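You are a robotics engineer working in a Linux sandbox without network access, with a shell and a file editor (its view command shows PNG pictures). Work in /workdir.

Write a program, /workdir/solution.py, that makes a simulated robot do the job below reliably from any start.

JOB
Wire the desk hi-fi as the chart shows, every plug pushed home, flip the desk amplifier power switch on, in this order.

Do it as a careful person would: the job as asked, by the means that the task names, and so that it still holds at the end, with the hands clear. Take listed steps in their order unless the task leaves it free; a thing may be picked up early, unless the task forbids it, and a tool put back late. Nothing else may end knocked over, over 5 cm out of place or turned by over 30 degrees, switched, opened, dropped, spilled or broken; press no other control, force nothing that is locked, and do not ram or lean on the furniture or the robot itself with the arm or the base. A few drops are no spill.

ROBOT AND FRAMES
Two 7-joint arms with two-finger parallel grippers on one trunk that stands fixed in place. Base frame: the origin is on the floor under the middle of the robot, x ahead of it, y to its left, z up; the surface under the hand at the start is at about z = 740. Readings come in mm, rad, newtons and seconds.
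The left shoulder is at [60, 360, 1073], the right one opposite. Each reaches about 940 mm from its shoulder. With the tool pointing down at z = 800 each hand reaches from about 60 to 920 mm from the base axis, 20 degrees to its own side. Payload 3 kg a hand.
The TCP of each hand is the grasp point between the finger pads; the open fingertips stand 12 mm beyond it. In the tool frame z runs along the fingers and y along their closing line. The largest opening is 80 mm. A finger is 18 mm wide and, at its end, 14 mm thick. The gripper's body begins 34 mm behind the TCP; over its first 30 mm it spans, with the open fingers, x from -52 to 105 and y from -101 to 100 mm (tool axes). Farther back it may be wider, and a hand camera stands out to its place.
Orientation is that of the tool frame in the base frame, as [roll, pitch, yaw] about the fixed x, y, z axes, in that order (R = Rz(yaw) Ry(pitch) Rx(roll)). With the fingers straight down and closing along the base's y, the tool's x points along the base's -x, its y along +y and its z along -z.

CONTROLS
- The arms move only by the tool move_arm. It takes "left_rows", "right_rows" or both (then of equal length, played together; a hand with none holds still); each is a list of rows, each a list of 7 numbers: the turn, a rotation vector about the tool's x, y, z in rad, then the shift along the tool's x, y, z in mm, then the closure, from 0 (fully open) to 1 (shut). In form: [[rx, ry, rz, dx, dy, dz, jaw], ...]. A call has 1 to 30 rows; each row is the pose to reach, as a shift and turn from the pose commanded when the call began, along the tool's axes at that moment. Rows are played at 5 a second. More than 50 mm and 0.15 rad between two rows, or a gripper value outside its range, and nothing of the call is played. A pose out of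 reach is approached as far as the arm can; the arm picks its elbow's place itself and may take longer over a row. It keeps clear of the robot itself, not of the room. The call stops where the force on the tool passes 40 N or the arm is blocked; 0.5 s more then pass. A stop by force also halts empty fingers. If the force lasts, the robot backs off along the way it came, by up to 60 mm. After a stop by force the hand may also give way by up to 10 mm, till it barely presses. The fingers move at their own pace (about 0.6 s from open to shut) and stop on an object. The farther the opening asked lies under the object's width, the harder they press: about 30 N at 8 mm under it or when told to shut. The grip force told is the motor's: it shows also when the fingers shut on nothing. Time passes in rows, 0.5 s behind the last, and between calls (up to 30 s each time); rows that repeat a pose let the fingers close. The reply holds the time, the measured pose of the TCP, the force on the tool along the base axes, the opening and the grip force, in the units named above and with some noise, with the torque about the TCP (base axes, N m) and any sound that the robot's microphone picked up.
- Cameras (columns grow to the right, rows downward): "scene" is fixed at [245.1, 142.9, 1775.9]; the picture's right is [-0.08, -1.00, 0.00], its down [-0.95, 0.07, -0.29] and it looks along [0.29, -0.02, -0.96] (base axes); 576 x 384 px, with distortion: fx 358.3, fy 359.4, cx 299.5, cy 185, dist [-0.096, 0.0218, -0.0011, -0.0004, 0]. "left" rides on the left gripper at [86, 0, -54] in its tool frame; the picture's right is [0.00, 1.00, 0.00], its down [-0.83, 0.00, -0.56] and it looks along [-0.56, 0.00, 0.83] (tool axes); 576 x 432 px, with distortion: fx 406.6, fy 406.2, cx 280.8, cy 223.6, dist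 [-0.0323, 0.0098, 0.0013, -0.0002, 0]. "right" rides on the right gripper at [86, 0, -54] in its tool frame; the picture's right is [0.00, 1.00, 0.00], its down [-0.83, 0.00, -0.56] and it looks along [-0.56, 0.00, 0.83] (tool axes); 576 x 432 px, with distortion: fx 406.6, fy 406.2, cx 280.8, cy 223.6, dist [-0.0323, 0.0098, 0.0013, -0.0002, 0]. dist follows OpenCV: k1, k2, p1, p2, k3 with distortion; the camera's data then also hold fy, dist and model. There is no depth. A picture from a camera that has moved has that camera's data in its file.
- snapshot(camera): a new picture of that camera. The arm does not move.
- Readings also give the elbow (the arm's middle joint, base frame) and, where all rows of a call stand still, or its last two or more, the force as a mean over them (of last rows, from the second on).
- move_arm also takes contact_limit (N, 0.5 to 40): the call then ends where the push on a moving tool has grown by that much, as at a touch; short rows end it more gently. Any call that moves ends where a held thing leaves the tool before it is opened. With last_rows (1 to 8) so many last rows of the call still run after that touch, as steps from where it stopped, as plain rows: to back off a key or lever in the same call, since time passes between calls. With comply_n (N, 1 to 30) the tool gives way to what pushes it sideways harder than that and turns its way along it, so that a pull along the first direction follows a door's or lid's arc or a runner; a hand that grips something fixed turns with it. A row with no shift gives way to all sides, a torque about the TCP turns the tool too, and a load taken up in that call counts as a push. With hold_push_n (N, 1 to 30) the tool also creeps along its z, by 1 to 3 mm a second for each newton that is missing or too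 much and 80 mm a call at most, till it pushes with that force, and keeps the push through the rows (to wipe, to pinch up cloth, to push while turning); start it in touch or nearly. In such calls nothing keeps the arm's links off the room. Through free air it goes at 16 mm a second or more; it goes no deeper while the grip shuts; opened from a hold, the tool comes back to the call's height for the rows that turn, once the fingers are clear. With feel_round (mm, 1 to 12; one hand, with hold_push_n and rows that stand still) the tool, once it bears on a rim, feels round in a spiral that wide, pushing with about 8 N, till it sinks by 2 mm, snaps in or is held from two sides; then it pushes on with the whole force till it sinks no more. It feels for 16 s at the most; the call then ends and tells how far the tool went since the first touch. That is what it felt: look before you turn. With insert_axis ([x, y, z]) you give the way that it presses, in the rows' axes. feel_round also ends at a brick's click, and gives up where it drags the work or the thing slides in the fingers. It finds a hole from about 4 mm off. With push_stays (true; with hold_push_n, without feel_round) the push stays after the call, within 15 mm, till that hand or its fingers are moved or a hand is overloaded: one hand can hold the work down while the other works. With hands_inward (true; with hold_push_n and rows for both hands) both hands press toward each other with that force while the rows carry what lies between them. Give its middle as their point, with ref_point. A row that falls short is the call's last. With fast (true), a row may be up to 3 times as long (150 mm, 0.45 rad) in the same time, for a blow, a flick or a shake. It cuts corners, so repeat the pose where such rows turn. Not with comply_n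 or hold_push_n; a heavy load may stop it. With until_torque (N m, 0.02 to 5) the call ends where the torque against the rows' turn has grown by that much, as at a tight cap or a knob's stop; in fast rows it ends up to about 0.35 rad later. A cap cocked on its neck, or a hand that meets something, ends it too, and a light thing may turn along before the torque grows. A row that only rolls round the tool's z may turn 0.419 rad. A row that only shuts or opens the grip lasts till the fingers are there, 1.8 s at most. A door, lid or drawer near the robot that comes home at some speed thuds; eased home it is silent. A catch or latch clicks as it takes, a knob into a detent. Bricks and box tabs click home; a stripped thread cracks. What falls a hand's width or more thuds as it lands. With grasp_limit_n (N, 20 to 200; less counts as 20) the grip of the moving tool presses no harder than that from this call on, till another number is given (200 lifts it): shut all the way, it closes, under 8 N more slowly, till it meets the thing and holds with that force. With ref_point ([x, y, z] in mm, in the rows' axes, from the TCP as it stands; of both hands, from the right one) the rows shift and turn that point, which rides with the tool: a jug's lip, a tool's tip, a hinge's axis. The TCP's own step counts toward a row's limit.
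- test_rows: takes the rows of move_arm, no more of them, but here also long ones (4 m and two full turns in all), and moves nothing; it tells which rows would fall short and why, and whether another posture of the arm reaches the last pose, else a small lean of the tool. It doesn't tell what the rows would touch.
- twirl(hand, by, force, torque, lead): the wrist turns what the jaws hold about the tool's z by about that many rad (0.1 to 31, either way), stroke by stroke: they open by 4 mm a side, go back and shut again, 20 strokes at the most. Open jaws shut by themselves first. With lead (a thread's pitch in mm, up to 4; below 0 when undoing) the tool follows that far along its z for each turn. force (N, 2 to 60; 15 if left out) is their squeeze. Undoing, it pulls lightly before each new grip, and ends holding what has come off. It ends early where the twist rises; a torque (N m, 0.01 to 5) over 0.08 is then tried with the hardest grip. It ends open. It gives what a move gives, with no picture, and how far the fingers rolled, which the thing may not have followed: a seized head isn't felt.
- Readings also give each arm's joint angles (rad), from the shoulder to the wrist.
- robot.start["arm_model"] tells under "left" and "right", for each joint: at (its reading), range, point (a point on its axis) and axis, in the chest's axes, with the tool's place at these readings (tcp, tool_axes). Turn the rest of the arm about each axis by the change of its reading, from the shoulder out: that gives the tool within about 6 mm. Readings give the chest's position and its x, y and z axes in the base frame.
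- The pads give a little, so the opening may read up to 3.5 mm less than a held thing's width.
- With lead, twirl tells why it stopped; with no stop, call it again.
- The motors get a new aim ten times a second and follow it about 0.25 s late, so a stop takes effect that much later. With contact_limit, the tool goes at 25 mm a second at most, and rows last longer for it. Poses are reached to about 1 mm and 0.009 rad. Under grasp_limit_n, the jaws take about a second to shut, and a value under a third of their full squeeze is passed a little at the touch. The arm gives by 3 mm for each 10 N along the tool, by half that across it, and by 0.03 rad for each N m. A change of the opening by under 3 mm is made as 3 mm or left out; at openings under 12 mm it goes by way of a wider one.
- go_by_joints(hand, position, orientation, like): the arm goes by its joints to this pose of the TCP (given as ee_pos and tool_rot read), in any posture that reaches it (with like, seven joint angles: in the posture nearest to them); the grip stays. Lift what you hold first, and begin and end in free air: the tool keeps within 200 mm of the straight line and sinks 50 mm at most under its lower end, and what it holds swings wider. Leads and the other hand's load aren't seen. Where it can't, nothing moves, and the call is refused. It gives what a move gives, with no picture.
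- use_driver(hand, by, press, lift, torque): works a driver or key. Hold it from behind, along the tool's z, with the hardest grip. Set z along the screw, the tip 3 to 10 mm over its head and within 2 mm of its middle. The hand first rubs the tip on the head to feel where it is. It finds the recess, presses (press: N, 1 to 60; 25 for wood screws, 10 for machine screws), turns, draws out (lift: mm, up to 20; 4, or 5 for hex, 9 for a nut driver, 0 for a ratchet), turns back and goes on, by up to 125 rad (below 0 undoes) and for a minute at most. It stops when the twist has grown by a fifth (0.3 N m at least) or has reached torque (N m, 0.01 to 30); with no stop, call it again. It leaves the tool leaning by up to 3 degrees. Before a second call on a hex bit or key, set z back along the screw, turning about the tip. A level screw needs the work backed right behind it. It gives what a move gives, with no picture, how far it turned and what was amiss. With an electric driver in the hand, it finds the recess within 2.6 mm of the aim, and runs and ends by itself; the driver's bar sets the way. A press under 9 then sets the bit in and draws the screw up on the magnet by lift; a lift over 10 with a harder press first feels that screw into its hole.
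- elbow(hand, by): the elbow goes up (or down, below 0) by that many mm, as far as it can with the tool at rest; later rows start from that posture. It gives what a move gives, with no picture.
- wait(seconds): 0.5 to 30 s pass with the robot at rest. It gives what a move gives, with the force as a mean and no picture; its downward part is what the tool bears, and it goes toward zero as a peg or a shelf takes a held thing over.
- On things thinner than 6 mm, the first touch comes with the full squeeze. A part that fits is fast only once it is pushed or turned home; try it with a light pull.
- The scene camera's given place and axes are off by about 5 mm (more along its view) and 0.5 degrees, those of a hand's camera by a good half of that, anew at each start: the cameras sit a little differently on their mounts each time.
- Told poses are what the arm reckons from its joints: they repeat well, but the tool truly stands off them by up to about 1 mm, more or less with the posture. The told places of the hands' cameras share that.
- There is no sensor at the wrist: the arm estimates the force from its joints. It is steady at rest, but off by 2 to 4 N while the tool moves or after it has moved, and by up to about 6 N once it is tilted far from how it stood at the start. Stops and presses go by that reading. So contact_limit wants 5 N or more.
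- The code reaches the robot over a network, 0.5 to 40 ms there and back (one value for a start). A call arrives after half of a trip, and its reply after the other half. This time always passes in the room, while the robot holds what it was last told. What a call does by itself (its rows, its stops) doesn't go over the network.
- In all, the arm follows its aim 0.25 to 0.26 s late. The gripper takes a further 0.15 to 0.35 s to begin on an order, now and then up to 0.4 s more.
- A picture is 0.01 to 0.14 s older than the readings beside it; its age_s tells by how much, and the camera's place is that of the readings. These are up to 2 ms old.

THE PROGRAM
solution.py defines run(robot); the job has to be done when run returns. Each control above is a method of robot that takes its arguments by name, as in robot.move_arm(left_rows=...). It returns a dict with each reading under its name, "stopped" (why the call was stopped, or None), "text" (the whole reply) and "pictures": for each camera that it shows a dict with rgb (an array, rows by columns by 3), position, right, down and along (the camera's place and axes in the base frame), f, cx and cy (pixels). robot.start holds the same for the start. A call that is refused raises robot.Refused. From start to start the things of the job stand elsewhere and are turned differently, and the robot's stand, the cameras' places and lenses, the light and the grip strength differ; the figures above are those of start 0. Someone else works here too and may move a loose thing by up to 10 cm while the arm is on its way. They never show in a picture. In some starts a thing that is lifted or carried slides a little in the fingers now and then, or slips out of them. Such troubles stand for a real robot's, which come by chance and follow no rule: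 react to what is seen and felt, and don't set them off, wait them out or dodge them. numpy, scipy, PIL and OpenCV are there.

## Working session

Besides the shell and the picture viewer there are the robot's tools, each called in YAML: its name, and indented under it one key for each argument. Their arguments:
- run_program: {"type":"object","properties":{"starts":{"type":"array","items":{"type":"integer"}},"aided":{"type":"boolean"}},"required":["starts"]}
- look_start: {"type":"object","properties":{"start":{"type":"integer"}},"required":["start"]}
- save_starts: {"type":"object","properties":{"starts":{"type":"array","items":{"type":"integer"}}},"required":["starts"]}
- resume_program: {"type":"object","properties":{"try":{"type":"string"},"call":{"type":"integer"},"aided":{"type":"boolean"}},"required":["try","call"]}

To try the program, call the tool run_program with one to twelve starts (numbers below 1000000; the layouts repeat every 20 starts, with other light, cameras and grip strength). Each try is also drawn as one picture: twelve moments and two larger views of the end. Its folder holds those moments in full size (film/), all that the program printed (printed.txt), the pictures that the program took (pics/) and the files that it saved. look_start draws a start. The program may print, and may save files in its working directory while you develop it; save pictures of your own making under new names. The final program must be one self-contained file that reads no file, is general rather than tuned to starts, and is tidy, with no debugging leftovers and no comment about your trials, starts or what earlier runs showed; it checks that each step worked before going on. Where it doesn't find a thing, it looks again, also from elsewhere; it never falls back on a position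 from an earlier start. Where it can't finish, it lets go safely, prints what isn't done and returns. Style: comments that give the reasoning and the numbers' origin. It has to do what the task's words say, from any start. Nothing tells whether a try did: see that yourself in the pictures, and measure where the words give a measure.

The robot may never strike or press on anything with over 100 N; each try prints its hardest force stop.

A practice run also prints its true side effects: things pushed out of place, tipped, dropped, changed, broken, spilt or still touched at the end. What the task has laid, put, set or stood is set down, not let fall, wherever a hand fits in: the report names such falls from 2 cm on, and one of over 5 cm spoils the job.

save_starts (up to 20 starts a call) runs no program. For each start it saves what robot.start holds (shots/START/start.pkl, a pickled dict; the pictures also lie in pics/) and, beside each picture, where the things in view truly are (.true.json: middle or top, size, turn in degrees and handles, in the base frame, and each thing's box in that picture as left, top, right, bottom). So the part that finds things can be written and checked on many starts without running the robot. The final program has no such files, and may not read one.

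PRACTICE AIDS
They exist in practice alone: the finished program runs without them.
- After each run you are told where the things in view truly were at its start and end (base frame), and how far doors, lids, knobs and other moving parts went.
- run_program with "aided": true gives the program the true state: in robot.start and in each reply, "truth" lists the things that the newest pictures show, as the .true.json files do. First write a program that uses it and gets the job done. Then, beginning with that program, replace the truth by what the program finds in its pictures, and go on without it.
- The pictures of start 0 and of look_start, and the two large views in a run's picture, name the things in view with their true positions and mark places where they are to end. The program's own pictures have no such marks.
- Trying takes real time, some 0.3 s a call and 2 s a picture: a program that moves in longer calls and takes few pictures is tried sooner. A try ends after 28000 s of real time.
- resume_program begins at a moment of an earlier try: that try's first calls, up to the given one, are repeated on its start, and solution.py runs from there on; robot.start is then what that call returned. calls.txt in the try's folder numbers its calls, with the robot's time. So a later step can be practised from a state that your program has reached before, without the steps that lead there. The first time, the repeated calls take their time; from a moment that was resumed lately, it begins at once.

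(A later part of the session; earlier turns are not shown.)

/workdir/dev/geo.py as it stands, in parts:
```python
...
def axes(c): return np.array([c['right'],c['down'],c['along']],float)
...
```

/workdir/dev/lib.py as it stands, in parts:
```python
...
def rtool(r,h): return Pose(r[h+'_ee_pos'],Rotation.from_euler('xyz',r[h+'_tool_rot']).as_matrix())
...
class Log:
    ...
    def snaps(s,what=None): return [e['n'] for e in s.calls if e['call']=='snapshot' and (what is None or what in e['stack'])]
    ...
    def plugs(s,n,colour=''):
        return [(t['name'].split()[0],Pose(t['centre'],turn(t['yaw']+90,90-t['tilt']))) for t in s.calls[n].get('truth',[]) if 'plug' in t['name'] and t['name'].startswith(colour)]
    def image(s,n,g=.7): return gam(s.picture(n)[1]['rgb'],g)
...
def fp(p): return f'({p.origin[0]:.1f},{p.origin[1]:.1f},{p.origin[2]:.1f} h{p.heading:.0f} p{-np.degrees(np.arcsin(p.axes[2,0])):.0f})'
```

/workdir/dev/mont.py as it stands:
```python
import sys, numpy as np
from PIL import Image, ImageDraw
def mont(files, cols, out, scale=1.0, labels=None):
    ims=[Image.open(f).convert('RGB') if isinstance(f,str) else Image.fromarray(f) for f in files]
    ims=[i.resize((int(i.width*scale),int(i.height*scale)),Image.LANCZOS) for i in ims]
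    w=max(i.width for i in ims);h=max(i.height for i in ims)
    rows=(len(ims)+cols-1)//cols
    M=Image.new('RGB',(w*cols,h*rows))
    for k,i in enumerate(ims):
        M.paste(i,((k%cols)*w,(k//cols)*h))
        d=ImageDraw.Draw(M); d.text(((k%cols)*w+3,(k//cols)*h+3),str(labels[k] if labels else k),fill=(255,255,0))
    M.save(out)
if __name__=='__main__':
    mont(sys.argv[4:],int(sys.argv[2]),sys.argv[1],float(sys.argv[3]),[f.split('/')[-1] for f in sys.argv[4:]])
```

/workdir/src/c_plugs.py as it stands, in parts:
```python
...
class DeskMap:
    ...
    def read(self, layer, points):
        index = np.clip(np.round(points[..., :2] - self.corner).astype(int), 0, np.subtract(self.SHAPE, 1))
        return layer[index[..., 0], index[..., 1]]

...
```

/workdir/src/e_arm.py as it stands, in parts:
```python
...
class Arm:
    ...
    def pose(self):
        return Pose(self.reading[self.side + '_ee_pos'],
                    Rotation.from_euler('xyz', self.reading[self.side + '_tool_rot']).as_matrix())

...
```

run_program:
  starts: [0,4,10,13,15,7]
  aided: true

```text
start 0: the program ran to its end; ended at 353 s after 222 calls; force stops 5, the hardest at 126 N; side effects: set player was pushed out of place; picture: runs/011_start0/film.png
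truly, at the start (base frame, mm): orange digital lead middle [509.0, 333.0, 743.0]; orange phono plug middle [568.0, 409.0, 747.0], turned -69.0 degrees; orange phono plug middle [603.0, 315.0, 747.0], turned -69.0 degrees; white signal lead middle [495.0, 145.0, 743.0]; white phono plug middle [535.0, 230.0, 747.0], turned -53.0 degrees; white phono plug middle [589.0, 158.0, 747.0], turned -53.0 degrees; red signal lead middle [493.0, -67.0, 743.0]; red phono plug middle [536.0, 17.0, 747.0], turned -55.0 degrees; red phono plug middle [587.0, -57.0, 747.0], turned -55.0 degrees; blue speaker lead middle [328.0, 194.0, 684.0]; blue banana plug middle [436.0, -99.0, 747.0], turned -98.0 degrees; green speaker lead middle [435.0, -172.0, 743.0]; green banana plug middle [544.0, -120.0, 747.0], turned -100.0 degrees; green banana plug middle [523.0, -239.0, 747.0], turned -100.0 degrees; desk amplifier power switch middle [673.0, -125.0, 820.0], turned to -0.0 degrees (shut 0.0, open 36.0); desk converter middle [724.0, 180.0, 799.0], turned -90.0 degrees
truly, at the end (base frame, mm): orange digital lead middle [538.0, 96.0, 764.0]; orange phono plug middle [531.0, 208.0, 775.0], turned -31.0 degrees; orange phono plug middle [527.0, 88.0, 747.0], turned 98.0 degrees; white signal lead middle [573.0, 23.0, 753.0]; white phono plug middle [634.0, 54.0, 776.0], turned -92.0 degrees; white phono plug middle [637.0, 72.0, 768.0], turned -38.0 degrees; red signal lead middle [535.0, 33.0, 759.0]; red phono plug middle [598.0, 68.0, 747.0], turned -99.0 degrees; red phono plug middle [634.0, 11.0, 777.0], turned -89.0 degrees; blue speaker lead middle [329.0, 194.0, 683.0]; blue banana plug middle [436.0, -99.0, 750.0], turned -98.0 degrees; green speaker lead middle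 [435.0, -172.0, 743.0]; green banana plug middle [544.0, -120.0, 747.0], turned -100.0 degrees; green banana plug middle [523.0, -239.0, 747.0], turned -100.0 degrees; desk amplifier power switch middle [674.0, -137.0, 820.0], turned to -0.0 degrees (shut 0.0, open 36.0); desk disc player middle [548.0, 305.0, 774.0], turned -31.0 degrees
truly, parts that move: desk amplifier power switch turns from 0 (shut) to 36 (open) degrees: -0 at the start, -0 to -0 on the way, -0 at the end
Setback: the left hand fell short of its aim
Setback: stopped in row 4 (left hand): the force on the tool passed its limit at 44 N (the readings are from after the stop); the commanded pose is now the measured one
Setback: the white plug has turned in the fingers
Setback: stopped in row 4 (left hand): the force on the tool passed its limit at 46 N (the readings are from after the stop); the commanded pose is now the measured one
Setback: stopped in row 10 (left hand): the force on the tool passed its limit at 126 N (the readings are from after the stop); the commanded pose is now the measured one
Setback: stopped in row 10 (left hand): the force on the tool passed its limit at 117 N (the readings are from after the stop); the commanded pose is now the measured one
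['NOT DONE', ('red', 'converter'), ('green', 'amplifier'), ('green', 'right speaker'), ('blue', 'left speaker'), ('blue', 'amplifier')]
calls 222 robot time 353.1 real 873

start 4: the program ran to its end; ended at 393 s after 268 calls; force stops 0; side effects: none; picture: runs/011_start4/film.png
truly, at the start (base frame, mm): orange digital lead middle [409.0, 218.0, 743.0]; orange phono plug middle [480.0, 282.0, 747.0], turned -79.0 degrees; orange phono plug middle [499.0, 184.0, 747.0], turned -79.0 degrees; white signal lead middle [387.0, 70.0, 743.0]; white phono plug middle [449.0, 140.0, 747.0], turned -70.0 degrees; white phono plug middle [480.0, 56.0, 747.0], turned -70.0 degrees; red signal lead middle [398.0, -136.0, 743.0]; red phono plug middle [447.0, -56.0, 747.0], turned -60.0 degrees; red phono plug middle [492.0, -134.0, 747.0], turned -60.0 degrees; blue speaker lead middle [343.0, 65.0, 743.0]; blue banana plug middle [478.0, 353.0, 747.0], turned -88.0 degrees; blue banana plug middle [501.0, -211.0, 747.0], turned -88.0 degrees; green speaker lead middle [395.0, -324.0, 743.0]; green banana plug middle [500.0, -276.0, 747.0], turned -97.0 degrees; green banana plug middle [486.0, -395.0, 747.0], turned -97.0 degrees; desk amplifier power switch middle [623.0, -225.0, 820.0], turned to -0.0 degrees (shut 0.0, open 36.0)
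truly, at the end (base frame, mm): orange digital lead middle [538.0, 134.0, 790.0]; orange phono plug middle [584.0, 209.0, 776.0], turned -89.0 degrees; orange phono plug middle [581.0, 117.0, 776.0], turned -90.0 degrees; white signal lead middle [502.0, 17.0, 763.0]; white phono plug middle [582.0, 70.0, 775.0], turned -88.0 degrees; white phono plug middle [584.0, -35.0, 776.0], turned -90.0 degrees; red signal lead middle [487.0, -34.0, 758.0]; red phono plug middle [534.0, 33.0, 751.0], turned -83.0 degrees; red phono plug middle [584.0, -77.0, 776.0], turned -90.0 degrees; blue speaker lead middle [343.0, 65.0, 743.0]; blue banana plug middle [478.0, 353.0, 747.0], turned -88.0 degrees; blue banana plug middle [501.0, -211.0, 747.0], turned -88.0 degrees; green speaker lead middle [395.0, -324.0, 743.0]; green banana plug middle [500.0, -276.0, 747.0], turned -97.0 degrees; green banana plug middle [486.0, -395.0, 747.0], turned -97.0 degrees; desk amplifier power switch middle [623.0, -225.0, 820.0], turned to -0.0 degrees (shut 0.0, open 36.0)
truly, parts that move: desk amplifier power switch turns from 0 (shut) to 36 (open) degrees: -0 at the start, -0 to -0 on the way, -0 at the end
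Setback: the white plug is not in the converter
Setback: the red plug is not in the converter
Setback: the red plug does not show where it was
Setback: the red plug does not show where it was
Setback: the red plug has turned in the fingers
Setback: the red plug does not show where it was
['NOT DONE', ('white', 'converter'), ('red', 'converter'), ('green', 'amplifier'), ('green', 'right speaker'), ('blue', 'left speaker'), ('blue', 'amplifier')]
calls 268 robot time 393.3 real 815

start 10: the program ran to its end; ended at 517 s after 347 calls; force stops 0; side effects: none; picture: runs/011_start10/film.png
truly, at the start (base frame, mm): orange digital lead middle [441.0, 241.0, 743.0]; orange phono plug middle [495.0, 320.0, 747.0], turned -66.0 degrees; orange phono plug middle [536.0, 229.0, 747.0], turned -65.0 degrees; white signal lead middle [388.0, 100.0, 743.0]; white phono plug middle [480.0, 122.0, 747.0], turned -106.0 degrees; white phono plug middle [456.0, 34.0, 747.0], turned -105.0 degrees; red signal lead middle [492.0, -54.0, 743.0]; red phono plug middle [547.0, 22.0, 747.0], turned -64.0 degrees; red phono plug middle [586.0, -59.0, 747.0], turned -64.0 degrees; blue speaker lead middle [383.0, 151.0, 736.0]; blue banana plug middle [583.0, 402.0, 747.0], turned -101.0 degrees; blue banana plug middle [477.0, -153.0, 747.0], turned -101.0 degrees; green speaker lead middle [459.0, -267.0, 743.0]; green banana plug middle [562.0, -214.0, 747.0], turned -94.0 degrees; green banana plug middle [553.0, -334.0, 747.0], turned -94.0 degrees; desk amplifier power switch middle [656.0, -231.0, 820.0], turned to -0.0 degrees (shut 0.0, open 36.0)
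truly, at the end (base frame, mm): orange digital lead middle [553.0, 164.0, 764.0]; orange phono plug middle [634.0, 209.0, 775.0], turned -91.0 degrees; orange phono plug middle [634.0, 122.0, 776.0], turned -90.0 degrees; white signal lead middle [551.0, 22.0, 766.0]; white phono plug middle [634.0, 76.0, 776.0], turned -90.0 degrees; white phono plug middle [629.0, -39.0, 776.0], turned -94.0 degrees; red signal lead middle [550.0, -22.0, 764.0]; red phono plug middle [634.0, 33.0, 776.0], turned -88.0 degrees; red phono plug middle [626.0, -81.0, 776.0], turned -94.0 degrees; blue speaker lead middle [463.0, 133.0, 750.0]; blue banana plug middle [636.0, 393.0, 776.0], turned -88.0 degrees; blue banana plug middle [626.0, -149.0, 776.0], turned -94.0 degrees; green speaker lead middle [533.0, -291.0, 763.0]; green banana plug middle [622.0, -224.0, 776.0], turned -94.0 degrees; green banana plug middle [638.0, -357.0, 776.0], turned -91.0 degrees; desk amplifier power switch middle [663.0, -232.0, 820.0], turned to 36.0 degrees (shut 0.0, open 36.0)
truly, parts that move: desk amplifier power switch turns from 0 (shut) to 36 (open) degrees: -0 at the start, -0 to 36 on the way, 36 at the end
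Setback: the red plug does not go home in the converter
Setback: the left hand fell short of its aim
ON
calls 347 robot time 517.1 real 790

start 13: the program ran to its end; ended at 496 s after 338 calls; force stops 0; side effects: none; picture: runs/011_start13/film.png
truly, at the start (base frame, mm): orange digital lead middle [562.0, 190.0, 743.0]; orange phono plug middle [635.0, 252.0, 747.0], turned -81.0 degrees; orange phono plug middle [650.0, 153.0, 747.0], turned -81.0 degrees; white signal lead middle [655.0, 56.0, 743.0]; white phono plug middle [744.0, 86.0, 747.0], turned -100.0 degrees; white phono plug middle [729.0, -3.0, 747.0], turned -99.0 degrees; red signal lead middle [599.0, -13.0, 745.0]; red phono plug middle [682.0, 32.0, 747.0], turned -90.0 degrees; red phono plug middle [681.0, -58.0, 747.0], turned -91.0 degrees; blue speaker lead middle [527.0, 101.0, 736.0]; blue banana plug middle [623.0, 404.0, 747.0], turned -80.0 degrees; blue banana plug middle [720.0, -153.0, 747.0], turned -80.0 degrees; green speaker lead middle [631.0, -261.0, 743.0]; green banana plug middle [738.0, -218.0, 747.0], turned -99.0 degrees; green banana plug middle [718.0, -337.0, 747.0], turned -99.0 degrees; desk amplifier power switch middle [823.0, -183.0, 820.0], turned to -0.0 degrees (shut 0.0, open 36.0)
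truly, at the end (base frame, mm): orange digital lead middle [703.0, 215.0, 766.0]; orange phono plug middle [784.0, 260.0, 776.0], turned -90.0 degrees; orange phono plug middle [784.0, 172.0, 776.0], turned -90.0 degrees; white signal lead middle [707.0, 69.0, 758.0]; white phono plug middle [784.0, 126.0, 776.0], turned -90.0 degrees; white phono plug middle [784.0, 8.0, 776.0], turned -90.0 degrees; red signal lead middle [704.0, 24.0, 766.0]; red phono plug middle [784.0, 84.0, 776.0], turned -90.0 degrees; red phono plug middle [784.0, -34.0, 776.0], turned -90.0 degrees; blue speaker lead middle [631.0, 157.0, 750.0]; blue banana plug middle [789.0, 445.0, 776.0], turned -90.0 degrees; blue banana plug middle [788.0, -102.0, 776.0], turned -90.0 degrees; green speaker lead middle [691.0, -243.0, 764.0]; green banana plug middle [788.0, -177.0, 776.0], turned -90.0 degrees; green banana plug middle [788.0, -311.0, 776.0], turned -92.0 degrees; desk amplifier power switch middle [830.0, -182.0, 820.0], turned to 36.0 degrees (shut 0.0, open 36.0)
truly, parts that move: desk amplifier power switch turns from 0 (shut) to 36 (open) degrees: -0 at the start, -0 to 36 on the way, 36 at the end
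Setback: the blue plug sits too askew in the fingers
ON
calls 338 robot time 496.1 real 757

start 15: the program ran to its end; ended at 435 s after 331 calls; force stops 0; side effects: none; picture: runs/011_start15/film.png
truly, at the start (base frame, mm): orange digital lead middle [390.0, 198.0, 743.0]; orange phono plug middle [485.0, 200.0, 747.0], turned -58.0 degrees; white signal lead middle [478.0, 99.0, 743.0]; white phono plug middle [566.0, 131.0, 747.0], turned -98.0 degrees; white phono plug middle [553.0, 42.0, 747.0], turned -98.0 degrees; red signal lead middle [485.0, -32.0, 743.0]; red phono plug middle [575.0, -3.0, 747.0], turned -101.0 degrees; red phono plug middle [557.0, -92.0, 747.0], turned -101.0 degrees; blue speaker lead middle [336.0, 164.0, 687.0]; blue banana plug middle [483.0, 435.0, 747.0], turned -87.0 degrees; blue banana plug middle [446.0, -128.0, 747.0], turned -100.0 degrees; green speaker lead middle [459.0, -284.0, 743.0]; green banana plug middle [522.0, -188.0, 747.0], turned -65.0 degrees; green banana plug middle [574.0, -296.0, 747.0], turned -65.0 degrees; desk amplifier power switch middle [652.0, -128.0, 820.0], turned to -0.0 degrees (shut 0.0, open 36.0); right desk speaker middle [716.0, -254.0, 835.0], turned -98.0 degrees
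truly, at the end (base frame, mm): orange digital lead middle [561.0, 264.0, 757.0]; orange phono plug middle [634.0, 309.0, 776.0], turned -90.0 degrees; orange phono plug middle [632.0, 237.0, 775.0], turned -98.0 degrees; white signal lead middle [542.0, 136.0, 764.0]; white phono plug middle [625.0, 192.0, 776.0], turned -99.0 degrees; white phono plug middle [613.0, 62.0, 776.0], turned -91.0 degrees; red signal lead middle [526.0, 47.0, 761.0]; red phono plug middle [582.0, 19.0, 747.0], turned -146.0 degrees; red phono plug middle [613.0, 20.0, 776.0], turned -90.0 degrees; blue speaker lead middle [336.0, 164.0, 687.0]; blue banana plug middle [483.0, 435.0, 747.0], turned -87.0 degrees; blue banana plug middle [446.0, -128.0, 747.0], turned -100.0 degrees; green speaker lead middle [527.0, -181.0, 763.0]; green banana plug middle [617.0, -123.0, 776.0], turned -90.0 degrees; green banana plug middle [633.0, -242.0, 776.0], turned -98.0 degrees; desk amplifier power switch middle [652.0, -128.0, 820.0], turned to -0.0 degrees (shut 0.0, open 36.0)
truly, parts that move: desk amplifier power switch turns from 0 (shut) to 36 (open) degrees: -0 at the start, -0 to -0 on the way, -0 at the end
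Setback: the white plug is not in the converter
Setback: the white socket of the converter does not show
Setback: the white plug does not show where it was
Setback: the fingers did not close squarely on the white plug
Setback: the left hand fell short of its aim
Setback: the left hand fell short of its aim
['NOT DONE', ('white', 'converter'), ('red', 'converter'), ('blue', 'left speaker'), ('blue', 'amplifier')]
calls 331 robot time 435.1 real 576

start 7: the program ran to its end; ended at 472 s after 356 calls; force stops 0; side effects: none; picture: runs/011_start7/film.png
truly, at the start (base frame, mm): orange digital lead middle [416.0, 124.0, 743.0]; orange phono plug middle [490.0, 185.0, 747.0], turned -82.0 degrees; orange phono plug middle [504.0, 86.0, 747.0], turned -82.0 degrees; white signal lead middle [499.0, 156.0, 743.0]; white phono plug middle [589.0, 183.0, 747.0], turned -102.0 degrees; white phono plug middle [571.0, 95.0, 747.0], turned -101.0 degrees; red signal lead middle [488.0, -53.0, 743.0]; red phono plug middle [572.0, -11.0, 747.0], turned -92.0 degrees; red phono plug middle [568.0, -101.0, 747.0], turned -92.0 degrees; blue speaker lead middle [390.0, 112.0, 742.0]; blue banana plug middle [507.0, 407.0, 747.0], turned -84.0 degrees; blue banana plug middle [564.0, -155.0, 747.0], turned -84.0 degrees; green speaker lead middle [411.0, -264.0, 743.0]; green banana plug middle [512.0, -208.0, 747.0], turned -92.0 degrees; green banana plug middle [507.0, -328.0, 747.0], turned -92.0 degrees; desk amplifier power switch middle [673.0, -225.0, 820.0], turned to -0.0 degrees (shut 0.0, open 36.0)
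truly, at the end (base frame, mm): orange digital lead middle [557.0, 174.0, 772.0]; orange phono plug middle [634.0, 122.0, 776.0], turned 90.0 degrees; orange phono plug middle [634.0, 210.0, 776.0], turned -89.0 degrees; white signal lead middle [555.0, 25.0, 759.0]; white phono plug middle [634.0, 76.0, 775.0], turned -90.0 degrees; white phono plug middle [633.0, -35.0, 776.0], turned -90.0 degrees; red signal lead middle [556.0, -27.0, 758.0]; red phono plug middle [634.0, 34.0, 776.0], turned -90.0 degrees; red phono plug middle [633.0, -77.0, 776.0], turned -90.0 degrees; blue speaker lead middle [457.0, 113.0, 750.0]; blue banana plug middle [617.0, 393.0, 776.0], turned -84.0 degrees; blue banana plug middle [638.0, -145.0, 776.0], turned -90.0 degrees; green speaker lead middle [540.0, -291.0, 767.0]; green banana plug middle [638.0, -220.0, 776.0], turned -90.0 degrees; green banana plug middle [635.0, -364.0, 776.0], turned -95.0 degrees; desk amplifier power switch middle [673.0, -225.0, 820.0], turned to -0.0 degrees (shut 0.0, open 36.0)
truly, parts that move: desk amplifier power switch turns from 0 (shut) to 36 (open) degrees: -0 at the start, -0 to -0 on the way, -0 at the end
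Setback: the right hand fell short of its aim
Setback: the orange plug is not in the converter
Setback: the left hand fell short of its aim
Setback: no plug can be got at
Setback: no plug can be got at
Setback: no plug can be got at
['NOT DONE', ('orange', 'converter')]
calls 356 robot time 471.6 real 736
```

```bash
cd /workdir; sed -i 's/; the commanded pose.*$//' runs/011_start*/trace.txt; cut -c1-200 runs/011_start0/trace.txt
```

```text
#9-12 find_plug orange converter -> [P(603.2,316.1,747.0 h21 p-0) .]
#12-13 choose_grasp . orange P(603.2,316.1,747.0 h21 p-0) converter True -> G(c1 P(598.0,314.2,755.5 h21 p22) o30 firm=True)
#15-22 take orange P(603.2,316.1,747.0 h21 p-0) G(c1 P(598.0,314.2,755.5 h21 p22) o30 firm=True) -> [P(-1.9,-0.1,10.7 h-0 p-22) True]
#22-24 measure_hold orange converter P(-1.9,-0.1,10.7 h-0 p-22) 0 -> P(-1.9,-0.1,10.7 h-0 p-22)
   #27 ['push'] stopped in row 10 (left hand): it sank and bears again, or is held from two sides
#26-27 push P(633.4,222.3,776.3 h0 p-0) -> True
#29-31 sticks_out orange converter -> 0.8
#31-37 find_plug orange player -> [P(545.6,368.6,747.0 h43 p-0) .]
#37-38 choose_grasp . orange P(545.6,368.6,747.0 h43 p-0) player False -> G(c0 P(541.5,364.8,755.5 h43 p22) o30 firm=True)
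#40-47 take orange P(545.6,368.6,747.0 h43 p-0) G(c0 P(541.5,364.8,755.5 h43 p22) o30 firm=True) -> [P(-2.2,0.0,9.7 h0 p-22) True]
#47-49 measure_hold orange player P(-2.2,0.0,9.7 h0 p-22) 0 -> P(-2.2,0.0,9.7 h0 p-22)
   #52 ['push'] stopped in row 10 (left hand): it sank and bears again, or is held from two sides
#51-52 push P(633.1,310.3,776.3 h-1 p-0) -> True
#54-56 sticks_out orange player -> -0.3
#56-59 find_plug white converter -> [P(588.3,158.1,747.0 h36 p-0) .]
#59-60 choose_grasp . white P(588.3,158.1,747.0 h36 p-0) converter True -> G(c7 P(583.5,155.5,755.5 h26 p22) o34 firm=True)
#62-69 take white P(588.3,158.1,747.0 h36 p-0) G(c7 P(583.5,155.5,755.5 h26 p22) o34 firm=True) -> [P(-1.5,-0.0,10.1 h-0 p-22) True]
#69-71 measure_hold white converter P(-1.5,-0.0,10.1 h-0 p-22) 0 -> P(-1.5,-0.0,10.0 h-0 p-22)
   #74 ['push'] stopped in row 10 (left hand): it sank and bears again, or is held from two sides
#73-74 push P(633.7,177.8,776.3 h-1 p-0) -> True
#76-78 sticks_out white converter -> 0.7
#78-84 find_plug white amplifier -> [P(555.9,268.2,747.0 h27 p-0) .]
#84-85 choose_grasp . white P(555.9,268.2,747.0 h27 p-0) amplifier False -> G(c2 P(551.0,265.8,755.5 h27 p22) o30 firm=True)
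#87-94 take white P(555.9,268.2,747.0 h27 p-0) G(c2 P(551.0,265.8,755.5 h27 p22) o30 firm=True) -> [P(-1.8,-0.0,9.8 h-0 p-22) True]
#94-96 measure_hold white amplifier P(-1.8,-0.0,9.8 h-0 p-22) 0 -> None
   #99 ['push'] stopped in row 10 (left hand): it sank and bears again, or is held from two sides
#98-99 push P(634.0,65.3,776.3 h-0 p-0) -> False
#101-103 measure_hold white amplifier P(-1.8,-0.0,9.8 h-0 p-22) 15 -> P(-2.1,-0.0,9.0 h-0 p-26)
   #106 ['push'] stopped in row 10 (left hand): it sank and bears again, or is held from two sides
#105-106 push P(634.0,65.3,776.3 h-0 p-0) -> False
#108-109 measure_hold white amplifier P(-1.8,-0.0,9.8 h-0 p-22) -15 !! the left hand fell short of its aim
#94-109 insert white amplifier P(-1.8,-0.0,9.8 h-0 p-22) !! the left hand fell short of its aim
#78-109 connect white amplifier False !! the left hand fell short of its aim
   #112 ['set_down'] stopped in row 7 (left hand): the force on the tool changed by as much as was asked
#109-115 set_down P(557.4,64.2,755.5 h1 p22) -> None
#109-116 get_clear  -> None
   #118 ['look_down'] stopped in row 4 (left hand): the force on the tool passed its limit at 44 N (the readings are from after the stop)
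#116-118 look_down [524.5 105.3 776.3] !! stopped in row 4 (left hand): the force on the tool passed its limit at 44 N (the readings are from after the stop)
#116-118 find_plug white amplifier !! stopped in row 4 (left hand): the force on the tool passed its limit at 44 N (the readings are from after the stop)
#116-118 connect white amplifier False !! stopped in row 4 (left hand): the force on the tool passed its limit at 44 N (the readings are from after the stop)
#118-118 get_clear  -> None
#118-121 find_plug white amplifier -> [P(549.6,102.4,747.0 h52 p-0) .]
#121-122 choose_grasp . white P(549.6,102.4,747.0 h52 p-0) amplifier False -> G(c25 P(547.5,101.3,755.5 h32 p22) o33 firm=True)
#124-131 take white P(549.6,102.4,747.0 h52 p-0) G(c25 P(547.5,101.3,755.5 h32 p22) o33 firm=True) -> [P(1.2,0.0,9.0 h0 p-22) True]
#131-133 measure_hold white amplifier P(1.2,0.0,9.0 h0 p-22) 0 -> None
   #136 ['push'] stopped in row 10 (left hand): it sank and bears again, or is held from two sides
#135-136 push P(632.5,54.2,776.3 h-1 p-0) -> False
#138-140 measure_hold white amplifier P(1.2,0.0,9.0 h0 p-22) 15 -> P(1.2,0.0,8.9 h0 p-22)
   #143 ['push'] stopped in row 10 (left hand): it sank and bears again, or is held from two sides
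#142-143 push P(632.5,54.2,776.3 h-1 p-0) -> False
#145-147 measure_hold white amplifier P(1.2,0.0,9.0 h0 p-22) -15 -> None
#131-147 insert white amplifier P(1.2,0.0,9.0 h0 p-22) !! the white plug has turned in the fingers
#118-147 connect white amplifier False !! the white plug has turned in the fingers
   #150 ['set_down'] stopped in row 6 (left hand): the force on the tool changed by as much as was asked
#147-153 set_down P(552.7,48.3,755.5 h-1 p22) -> None
#147-154 get_clear  -> None
   #156 ['look_down'] stopped in row 4 (left hand): the force on the tool passed its limit at 46 N (the readings are from after the stop)
#154-156 look_down [523.   93.9 776.3] !! stopped in row 4 (left hand): the force on the tool passed its limit at 46 N (the readings are from after the stop)
#154-156 find_plug white amplifier !! stopped in row 4 (left hand): the force on the tool passed its limit at 46 N (the readings are from after the stop)
#154-156 connect white amplifier False !! stopped in row 4 (left hand): the force on the tool passed its limit at 46 N (the readings are from after the stop)
#156-156 get_clear  -> None
#156-159 find_plug white amplifier -> [P(559.5,64.0,747.0 h10 p-0) .]
#159-160 choose_grasp . white P(559.5,64.0,747.0 h10 p-0) amplifier False -> G(c10 P(557.2,63.1,755.5 h20 p22) o35 firm=True)
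#162-169 take white P(559.5,64.0,747.0 h10 p-0) G(c10 P(557.2,63.1,755.5 h20 p22) o35 firm=True) -> [P(0.8,-0.0,9.4 h-0 p-22) True]
#169-171 measure_hold white amplifier P(0.8,-0.0,9.4 h-0 p-22) 0 -> None
   #174 ['push'] stopped in row 10 (left hand): it sank and bears again, or is held from two sides
#173-174 push P(632.2,52.6,776.3 h1 p-0) -> True
#176-178 sticks_out white amplifier -> -2.7
#179-185 find_plug red amplifier -> [P(586.0,-57.1,747.0 h34 p-0) .]
#185-186 choose_grasp . red P(586.0,-57.1,747.0 h34 p-0) amplifier True -> G(c3 P(581.5,-60.2,755.5 h34 p22) o30 firm=True)
#188-195 take red P(586.0,-57.1,747.0 h34 p-0) G(c3 P(581.5,-60.2,755.5 h34 p22) o30 firm=True) -> [P(-2.8,0.0,10.2 h0 p-22) True]
#195-197 measure_hold red amplifier P(-2.8,0.0,10.2 h0 p-22) 0 -> P(-2.8,0.0,10.2 h0 p-22)
#199-200 push P(633.4,11.4,776.3 h-0 p-0) -> False
#201-203 measure_hold red amplifier P(-2.8,0.0,10.2 h0 p-22) 15 -> P(-3.1,0.0,9.5 h0 p-25)
   #206 ['push'] stopped in row 10 (right hand): the force on the tool passed its limit at 40 N (the readings are from after the stop)
#205-206 push P(633.4,11.4,776.3 h-0 p-0) -> True
#208-210 sticks_out red amplifier -> -0.0
#211-214 find_plug red converter -> [P(599.0,69.0,747.0 h-10 p0) .]
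#214-215 choose_grasp . red P(599.0,69.0,747.0 h-10 p0) converter False -> G(c92 P(596.7,69.9,760.0 h-20 p22) o29 firm=False)
   #216 ['take'] stopped in row 10 (left hand): the force on the tool passed its limit at 126 N (the readings are from after the stop)
#215-216 take red P(599.0,69.0,747.0 h-10 p0) G(c92 P(596.7,69.9,760.0 h-20 p22) o29 firm=False) !! stopped in row 10 (left hand): the force on the tool passed its limit at 126 N (the readings are fro
#210-216 connect red converter False !! stopped in row 10 (left hand): the force on the tool passed its limit at 126 N (the readings are from after the stop)
#216-216 get_clear  -> None
#216-219 find_plug red converter -> [P(598.0,69.0,747.0 h-10 p0) .]
#219-220 choose_grasp . red P(598.0,69.0,747.0 h-10 p0) converter False -> G(c87 P(595.5,69.4,760.0 h-10 p22) o30 firm=False)
   #221 ['take'] stopped in row 10 (left hand): the force on the tool passed its limit at 117 N (the readings are from after the stop)
#220-221 take red P(598.0,69.0,747.0 h-10 p0) G(c87 P(595.5,69.4,760.0 h-10 p22) o30 firm=False) !! stopped in row 10 (left hand): the force on the tool passed its limit at 117 N (the readings are fro
#216-221 connect red converter False !! stopped in row 10 (left hand): the force on the tool passed its limit at 117 N (the readings are from after the stop)
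#221-221 get_clear  -> None
```

View /workdir/runs/011_start0/film.png

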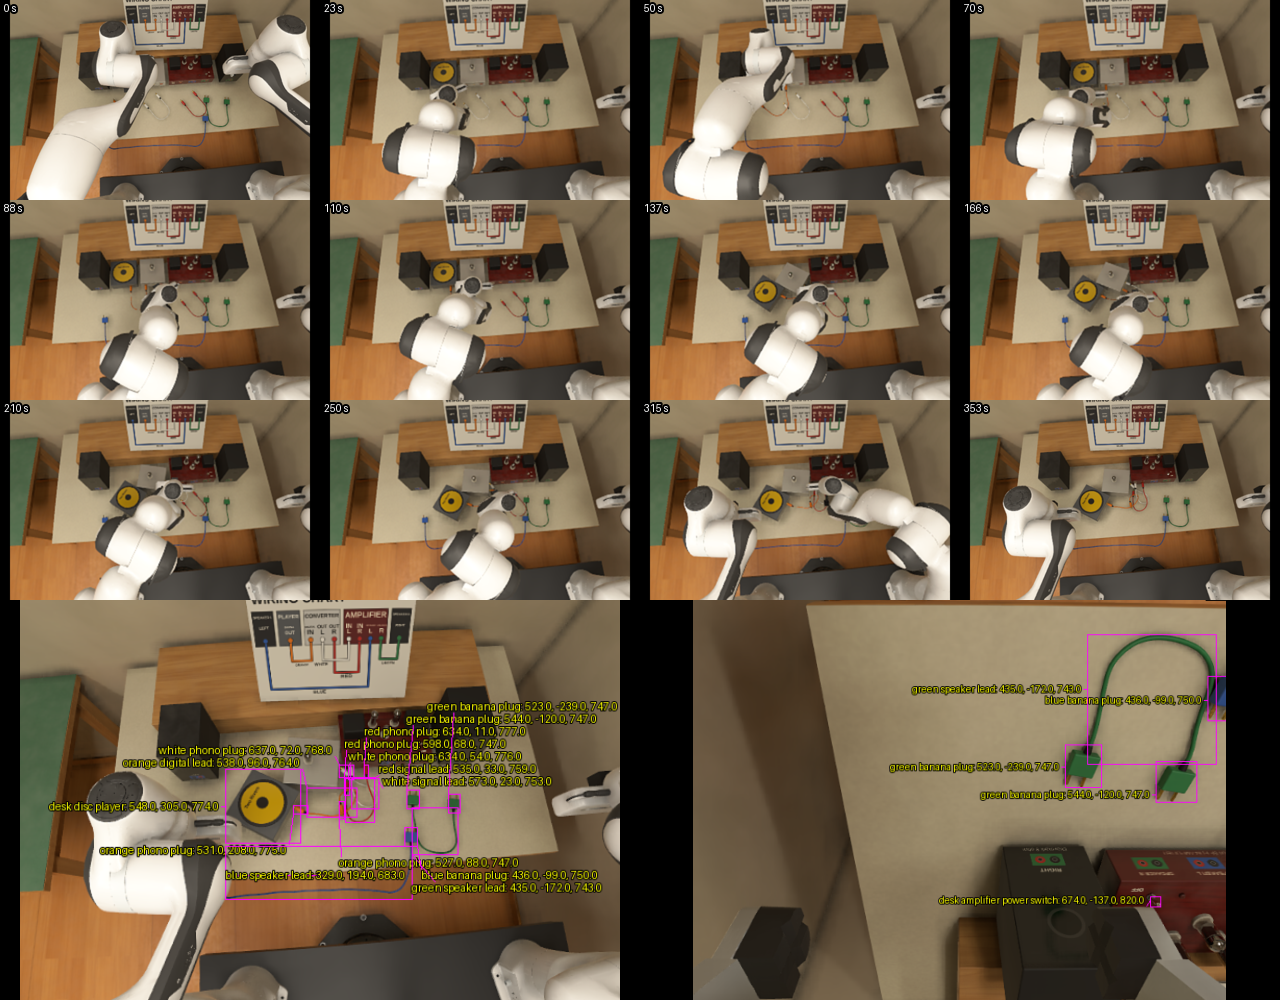

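```bash
cd /workdir && cat > /tmp/s.py <<'E'
import sys
exec(open('/workdir/dev/lib.py').read())
L=Log(sys.argv[1]); a,b=int(sys.argv[2]),int(sys.argv[3])
N=[n for n in L.snaps() if a<=n<=b]
if len(sys.argv)>4: N=[n for n in N if any(w in L.calls[n]['stack'] for w in sys.argv[4].split(','))]
mont([L.image(n)[::-1,::-1].copy() for n in N],3,'view/a.png',0.8 if len(N)<=9 else .66,[f"{n} {L.calls[n]['stack'][-1]}" for n in N])
E
cat > /tmp/r.py <<'E'
import sys
exec(open('/workdir/dev/lib.py').read())
L=Log(sys.argv[1]); a,b=int(sys.argv[2]),int(sys.argv[3]); h=sys.argv[4]; col=sys.argv[5] if len(sys.argv)>5 else None
for n in range(a,b+1):
    e=L.calls[n]
    if e['call']=='test_rows': continue
    s=f"{n} {e['stack'][-1] if e['stack'] else ''} {e['call'][:4]} "
    if h+'_ee_pos' in e:
        t=rtool(e,h); s+=f"t{e['time']} {np.round(t.origin,1)} h{t.heading:.0f} t{np.degrees(np.arcsin(-t.axes[2,0])):.0f} F{e[h+'_ft_force']} o{e[h+'_opening']} "+' '.join(l[-40:] for l in e['text'].split('\n') if l.startswith(('heard','the ')) or 'out of reach' in l)
    if col and (e['call']!='snapshot'): s+=' '+' '.join(fp(p) for c,p in L.plugs(n,col))
    print(s)
E
python3 /tmp/s.py 011_start0 56 108; python3 /tmp/r.py 011_start0 87 118 left orange
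```

```text
87 look_at_socket snap 
88 take move t123.6 [551.4 266.8 801.8] h26 t22 F[-1.4, -1.1, 0.9] o40.0  (634.0,310.0,776.0 h-0 p1)
89 take snap 
90 take move t125.4 [551.5 266.8 801.8] h26 t22 F[-1.5, -1.1, 0.8] o30.0  (634.0,310.0,776.0 h-0 p1) (634.0,223.0,776.0 h0 p-1)
91 take move t126.7 [550.3 265.1 773.4] h26 t22 F[-0.4, -1.0, 0.7] o30.0  (634.0,310.0,776.0 h-0 p1) (634.0,223.0,776.0 h0 p-1)
92 take move t128.4 [550.7 265.5 755.5] h27 t22 F[-1.0, -1.8, 0.0] o30.0  (634.0,310.0,776.0 h-0 p1) (634.0,223.0,776.0 h0 p-1)
93 take move t130.1 [550.7 265.5 755.4] h27 t22 F[-1.0, -1.8, 0.2] o12.4  (634.0,310.0,776.0 h-0 p1) (634.0,223.0,776.0 h0 p-1)
94 lift move t131.9 [550.6 265.8 801.8] h27 t22 F[-0.5, -1.5, -0.4] o12.4  (634.0,310.0,776.0 h-0 p-0) (634.0,223.0,776.0 h0 p-1)
95 measure_hold move t135.2 [551.6  72.3 804.6] h0 t-12 F[5.0, 18.4, -2.9] o12.2  (579.0,243.0,777.0 h55 p2) (581.0,137.0,777.0 h56 p2)
96 measure_hold snap 
97 insert move t137.4 [595.6  63.  785.7] h-0 t22 F[-4.5, 12.1, 1.0] o12.2  (580.0,241.0,776.0 h57 p1) (595.0,128.0,776.0 h61 p-0)
98 insert move t138.7 [608.7  65.3 785.2] h-0 t22 F[-7.6, 12.0, 2.3] o12.1  (580.0,241.0,776.0 h57 p1) (596.0,127.0,776.0 h62 p-1)
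99 push move t142.0 [615.4  69.7 789.5] h1 t20 F[-4.1, 1.4, 0.8] o12.4 t since the first touch: [6.7, 4.3, 4.4] (580.0,241.0,776.0 h57 p1) (598.0,126.0,775.0 h62 p-1)
100 insert snap 
101 insert move t143.8 [591.4  69.2 789.1] h1 t20 F[0.1, -0.8, 0.2] o12.5  (580.0,241.0,776.0 h57 p1) (596.0,127.0,775.0 h58 p-2)
102 measure_hold move t145.9 [549.7  80.  805.7] h0 t-12 F[1.6, 2.2, -0.7] o12.4  (580.0,241.0,776.0 h56 p1) (595.0,128.0,777.0 h55 p2)
103 measure_hold snap 
104 insert move t148.3 [595.   67.8 784.6] h0 t26 F[-6.7, 5.1, 3.1] o12.4  (580.0,241.0,776.0 h57 p1) (598.0,126.0,775.0 h62 p-2)
105 insert move t149.6 [608.4  65.9 782.1] h-0 t26 F[-14.0, 7.9, 6.2] o12.4  (580.0,241.0,776.0 h57 p1) (607.0,119.0,775.0 h66 p-2)
106 push move t156.9 [615.5  69.4 788.2] h-0 t26 F[-5.7, -0.6, -0.4] o12.4 t since the first touch: [6.7, 3.4, 6.0] (580.0,241.0,776.0 h57 p1) (612.0,118.0,776.0 h68 p-0)
107 insert snap 
108 insert move t158.7 [592.4  69.6 789. ] h0 t26 F[-0.7, -1.2, -0.8] o12.4  (580.0,241.0,776.0 h57 p1) (609.0,119.0,777.0 h60 p2)
109 measure_hold move t161.0 [557.4  64.2 805.1] h1 t-12 F[17.3, 29.3, -4.4] o12.4  (580.0,240.0,777.0 h57 p2) (607.0,117.0,777.0 h60 p2)
110 set_down move t163.2 [553.8  61.2 785. ] h1 t22 F[7.5, 20.0, 1.0] o12.4  (580.0,240.0,777.0 h57 p1) (607.0,117.0,775.0 h59 p-2)
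111 set_down move t164.1 [556.5  62.  776.6] h1 t22 F[6.4, 15.8, 5.4] o12.4  (580.0,240.0,776.0 h57 p1) (607.0,117.0,775.0 h60 p-3)
112 set_down move t165.9 [560.7  65.3 767.5] h1 t23 F[2.6, 3.3, 3.8] o12.4  (580.0,241.0,776.0 h57 p1) (608.0,116.0,774.0 h61 p-5)
113 set_down move t166.8 [560.8  65.3 767.6] h1 t23 F[2.6, 3.3, 3.5] o12.4  (580.0,241.0,776.0 h57 p-0) (608.0,116.0,774.0 h61 p-5)
114 set_down move t169.8 [562.1  68.  769.2] h1 t23 F[0.7, 2.2, 0.0] o23.8  (580.0,240.0,776.0 h57 p-0) (608.0,116.0,774.0 h61 p-4)
115 set_down move t171.1 [559.3  66.5 798.2] h1 t23 F[1.3, 4.2, -0.8] o23.5  (580.0,240.0,776.0 h57 p-0) (608.0,116.0,776.0 h61 p1)
116 get_clear move t172.1 [549.   71.7 818.5] h2 t23 F[11.9, 12.5, -7.8] o22.2  (580.0,240.0,776.0 h57 p-0) (607.0,116.0,777.0 h61 p4)
118 look_down move t173.3 [552.7  88.5 831.5] h3 t16 F[-0.5, 0.2, 0.1] o62.3  (548.0,226.0,776.0 h58 p1) (599.0,98.0,777.0 h70 p3)
```

View /workdir/view/a.png

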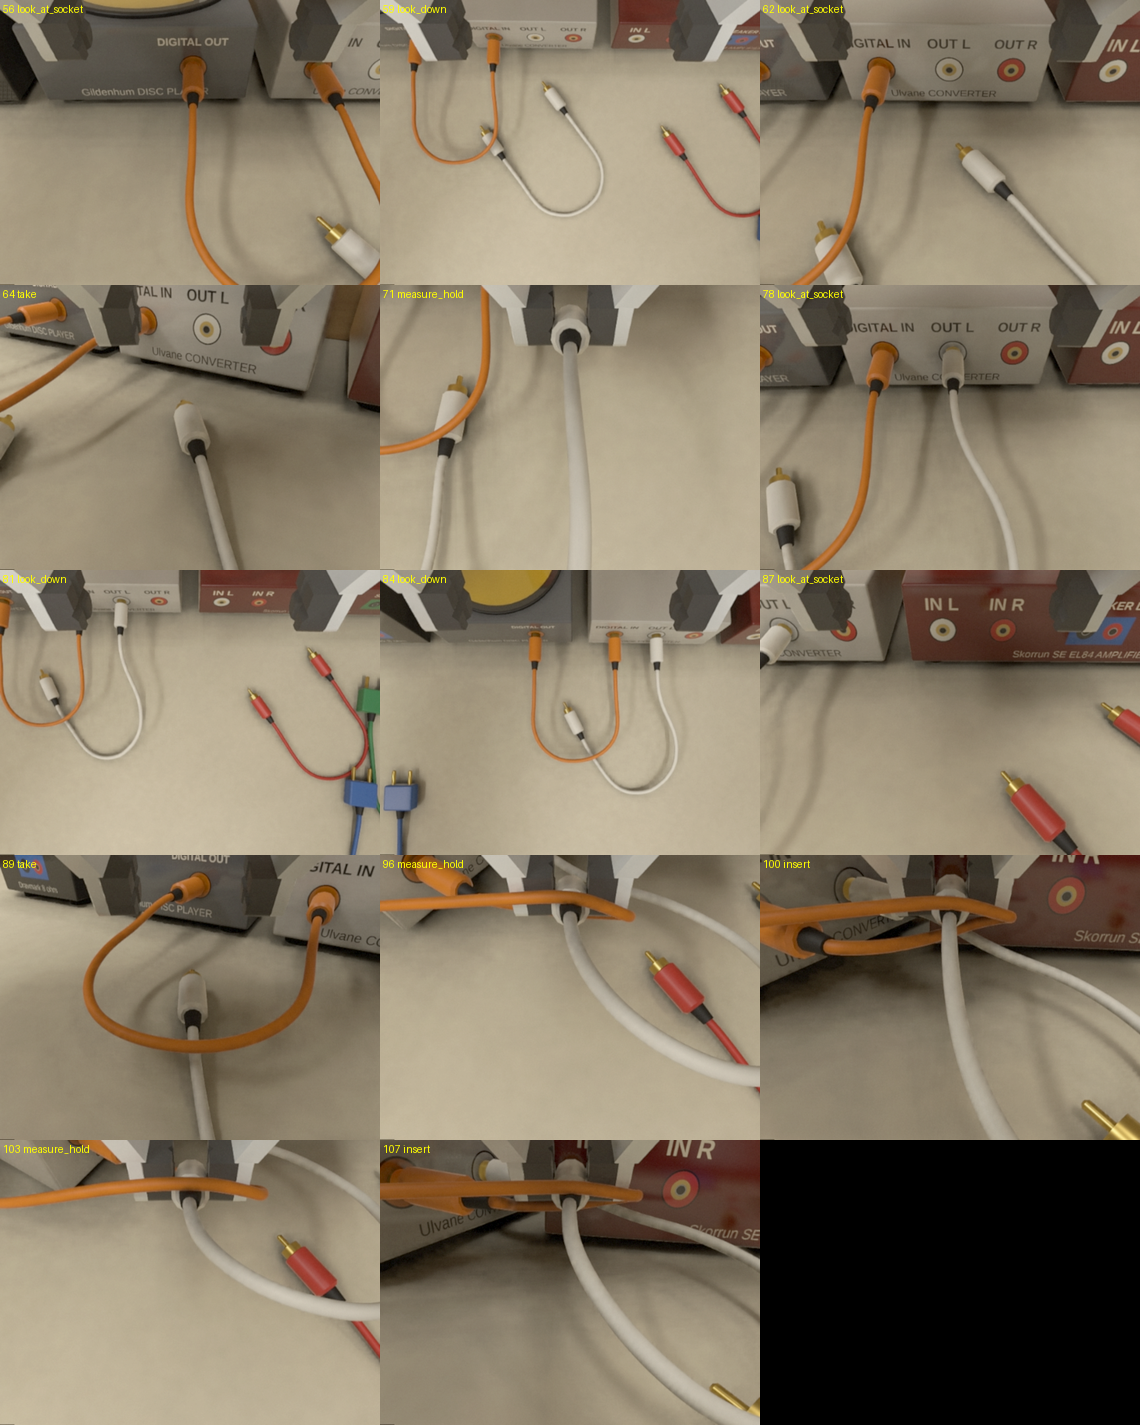

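```bash
cd /workdir && cat > /tmp/t.sh <<'E'
#!/bin/bash
# compact trace
sed -e 's/; the commanded pose.*$//' -e 's/stopped in row [0-9]* (\(.\)[a-z]* hand)/\1/' -e 's/,747.0//g' -e 's/ p-\?0)/)/g' -e 's/\.[0-9]\([,) ]\)/\1/g' runs/$1/trace.txt | grep -v -e "it sank and bears" -e " connect " -e get_clear -e "None \['heard" | sed -E -e 's/^(#[0-9-]+ (take|choose_grasp)) .* (->|!!)/\1 \3/' -e 's/^(#[0-9-]+ measure_hold) .* (->|!!)/\1 \2/' -e 's/push P\([^)]*\)/push/' | cut -c1-130 | awk '{if ($0 ~ /find_plug/) printf "\n"; printf "%s | ", $0}'; echo
E
chmod +x /tmp/t.sh; /tmp/t.sh 011_start4; python3 /tmp/s.py 011_start4 0 270 look_down
```

```text
#9-12 find_plug orange converter -> [P(497,183 h10) .] | #12-13 choose_grasp -> G(c0 P(492,182,755 h10 p22) o30 firm=True) | #15-22 take -> [P(-2,0,10 h0 p-22) True] | #22-24 measure_hold -> P(-2,0,10 h0 p-22) | #26-27 push -> True | #29-31 sticks_out orange converter -> 0.3 | 
#31-37 find_plug orange player -> [P(480,275 h54) .] | #37-38 choose_grasp -> G(c0 P(476,270,755 h54 p22) o30 firm=True) | #40-47 take -> [P(-2,-0,9 h-0 p-22) True] | #47-49 measure_hold -> P(-2,-0,9 h-0 p-22) | #51-52 push -> True | #54-56 sticks_out orange player -> 0.6 | 
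#56-62 find_plug white converter -> [P(448,139 h19) .] | #62-63 choose_grasp -> G(c3 P(443,138,755 h19 p22) o30 firm=True) | #65-72 take -> [P(-1,0,9 h0 p-22) True] | #72-74 measure_hold -> P(-1,0,10 h0 p-21) | #76-77 push -> True | #79-81 sticks_out white converter -> None | #79-81 confirm white converter True !! the white plug is not in the converter | 
#81-84 find_plug white converter -> [P(595,79 h-0) .] | #84-84 choose_grasp -> None | 
#85-88 find_plug white amplifier -> [P(544,17 h6) .] | #88-89 choose_grasp -> G(c0 P(538,16,755 h6 p22) o30 firm=True) | #91-98 take -> [P(-1,-0,10 h-0 p-22) True] | #98-100 measure_hold -> P(-1,-0,10 h-0 p-22) | #102-103 push -> True | #105-107 sticks_out white amplifier -> 0.7 | 
#108-111 find_plug white converter -> [P(595,79 h1) .] | #111-111 choose_grasp -> None | 
#112-118 find_plug red amplifier -> [P(490,-134 h29) .] | #118-119 choose_grasp -> G(c0 P(486,-137,755 h29 p22) o30 firm=True) | #121-128 take -> [P(-1,0,10 h0 p-22) True] | #128-130 measure_hold -> P(-1,0,9 h0 p-23) | #132-133 push -> True | #135-137 sticks_out red amplifier -> 1.1 | 
#138-141 find_plug white converter -> [P(595,79 h1) .] | #141-141 choose_grasp -> None | 
#141-144 find_plug red converter -> [P(506,10 h26) .] | #144-145 choose_grasp -> G(c3 P(501,8,755 h26 p22) o30 firm=True) | #147-154 take -> [P(-1,-0,9 h-0 p-22) True] | #154-156 measure_hold -> P(-0,-0,11 h-0 p-32) | #158-159 push -> False | #160-162 measure_hold -> P(-1,-0,9 h-0 p-23) | #164-165 push -> False | #166-168 measure_hold -> P(-1,-0,10 h-0 p-29) | #170-171 push -> False | #172-173 push -> False | #175-177 sticks_out red converter -> None | #175-177 confirm red converter False !! the red plug is not in the converter | 
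#177-180 find_plug white converter -> [P(593,74 h2) .] | #180-180 choose_grasp -> None | 
#180-183 find_plug red converter -> [P(568,26 h-30) .] | #183-184 choose_grasp -> G(c14 P(560,29,755 h-10 p22) o38 firm=True) | #186-188 take !! the red plug does not show where it was | 
#189-192 find_plug white converter -> [P(594,75 h2) .] | #192-192 choose_grasp -> None | 
#192-195 find_plug red converter -> [P(569,27 h-29) .] | #195-196 choose_grasp -> G(c14 P(560,29,755 h-9 p22) o38 firm=True) |    #203 ['take'] l: the force on the tool changed by as much as was asked | #198-206 take -> [P(-1,-0,18 h-0 p-22) False] | #206-211 set_down P(518,19,763 h1 p22) -> None | 
#211-214 find_plug white converter -> [P(592,75 h0) .] | #214-214 choose_grasp -> None | 
#214-217 find_plug red converter -> [P(522,21 h-8) .] | #217-218 choose_grasp -> G(c0 P(516,22,755 h-8 p22) o30 firm=True) | #220-222 take !! the red plug does not show where it was | 
#223-226 find_plug white converter -> [P(592,75 h1) .] | #226-226 choose_grasp -> None | 
#226-229 find_plug red converter -> [P(521,21 h-9) .] | #229-230 choose_grasp -> G(c0 P(516,22,755 h-9 p22) o30 firm=True) | #232-239 take -> [P(-2,-0,9 h-0 p-22) True] | #239-241 measure_hold -> None | #243-244 push -> False | #246-248 measure_hold -> None | #239-248 insert red converter P(-2,-0,9 h-0 p-22) !! the red plug has turned in the fingers | #248-254 set_down P(497,41,755 h1 p22) -> None | 
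#255-258 find_plug white converter -> [P(591,73 h4) .] | #258-258 choose_grasp -> None | 
#258-261 find_plug red converter -> [P(536,31 h-25) .] | #261-262 choose_grasp -> G(c3 P(531,33,755 h-25 p22) o30 firm=True) | #264-266 take !! the red plug does not show where it was | 
```

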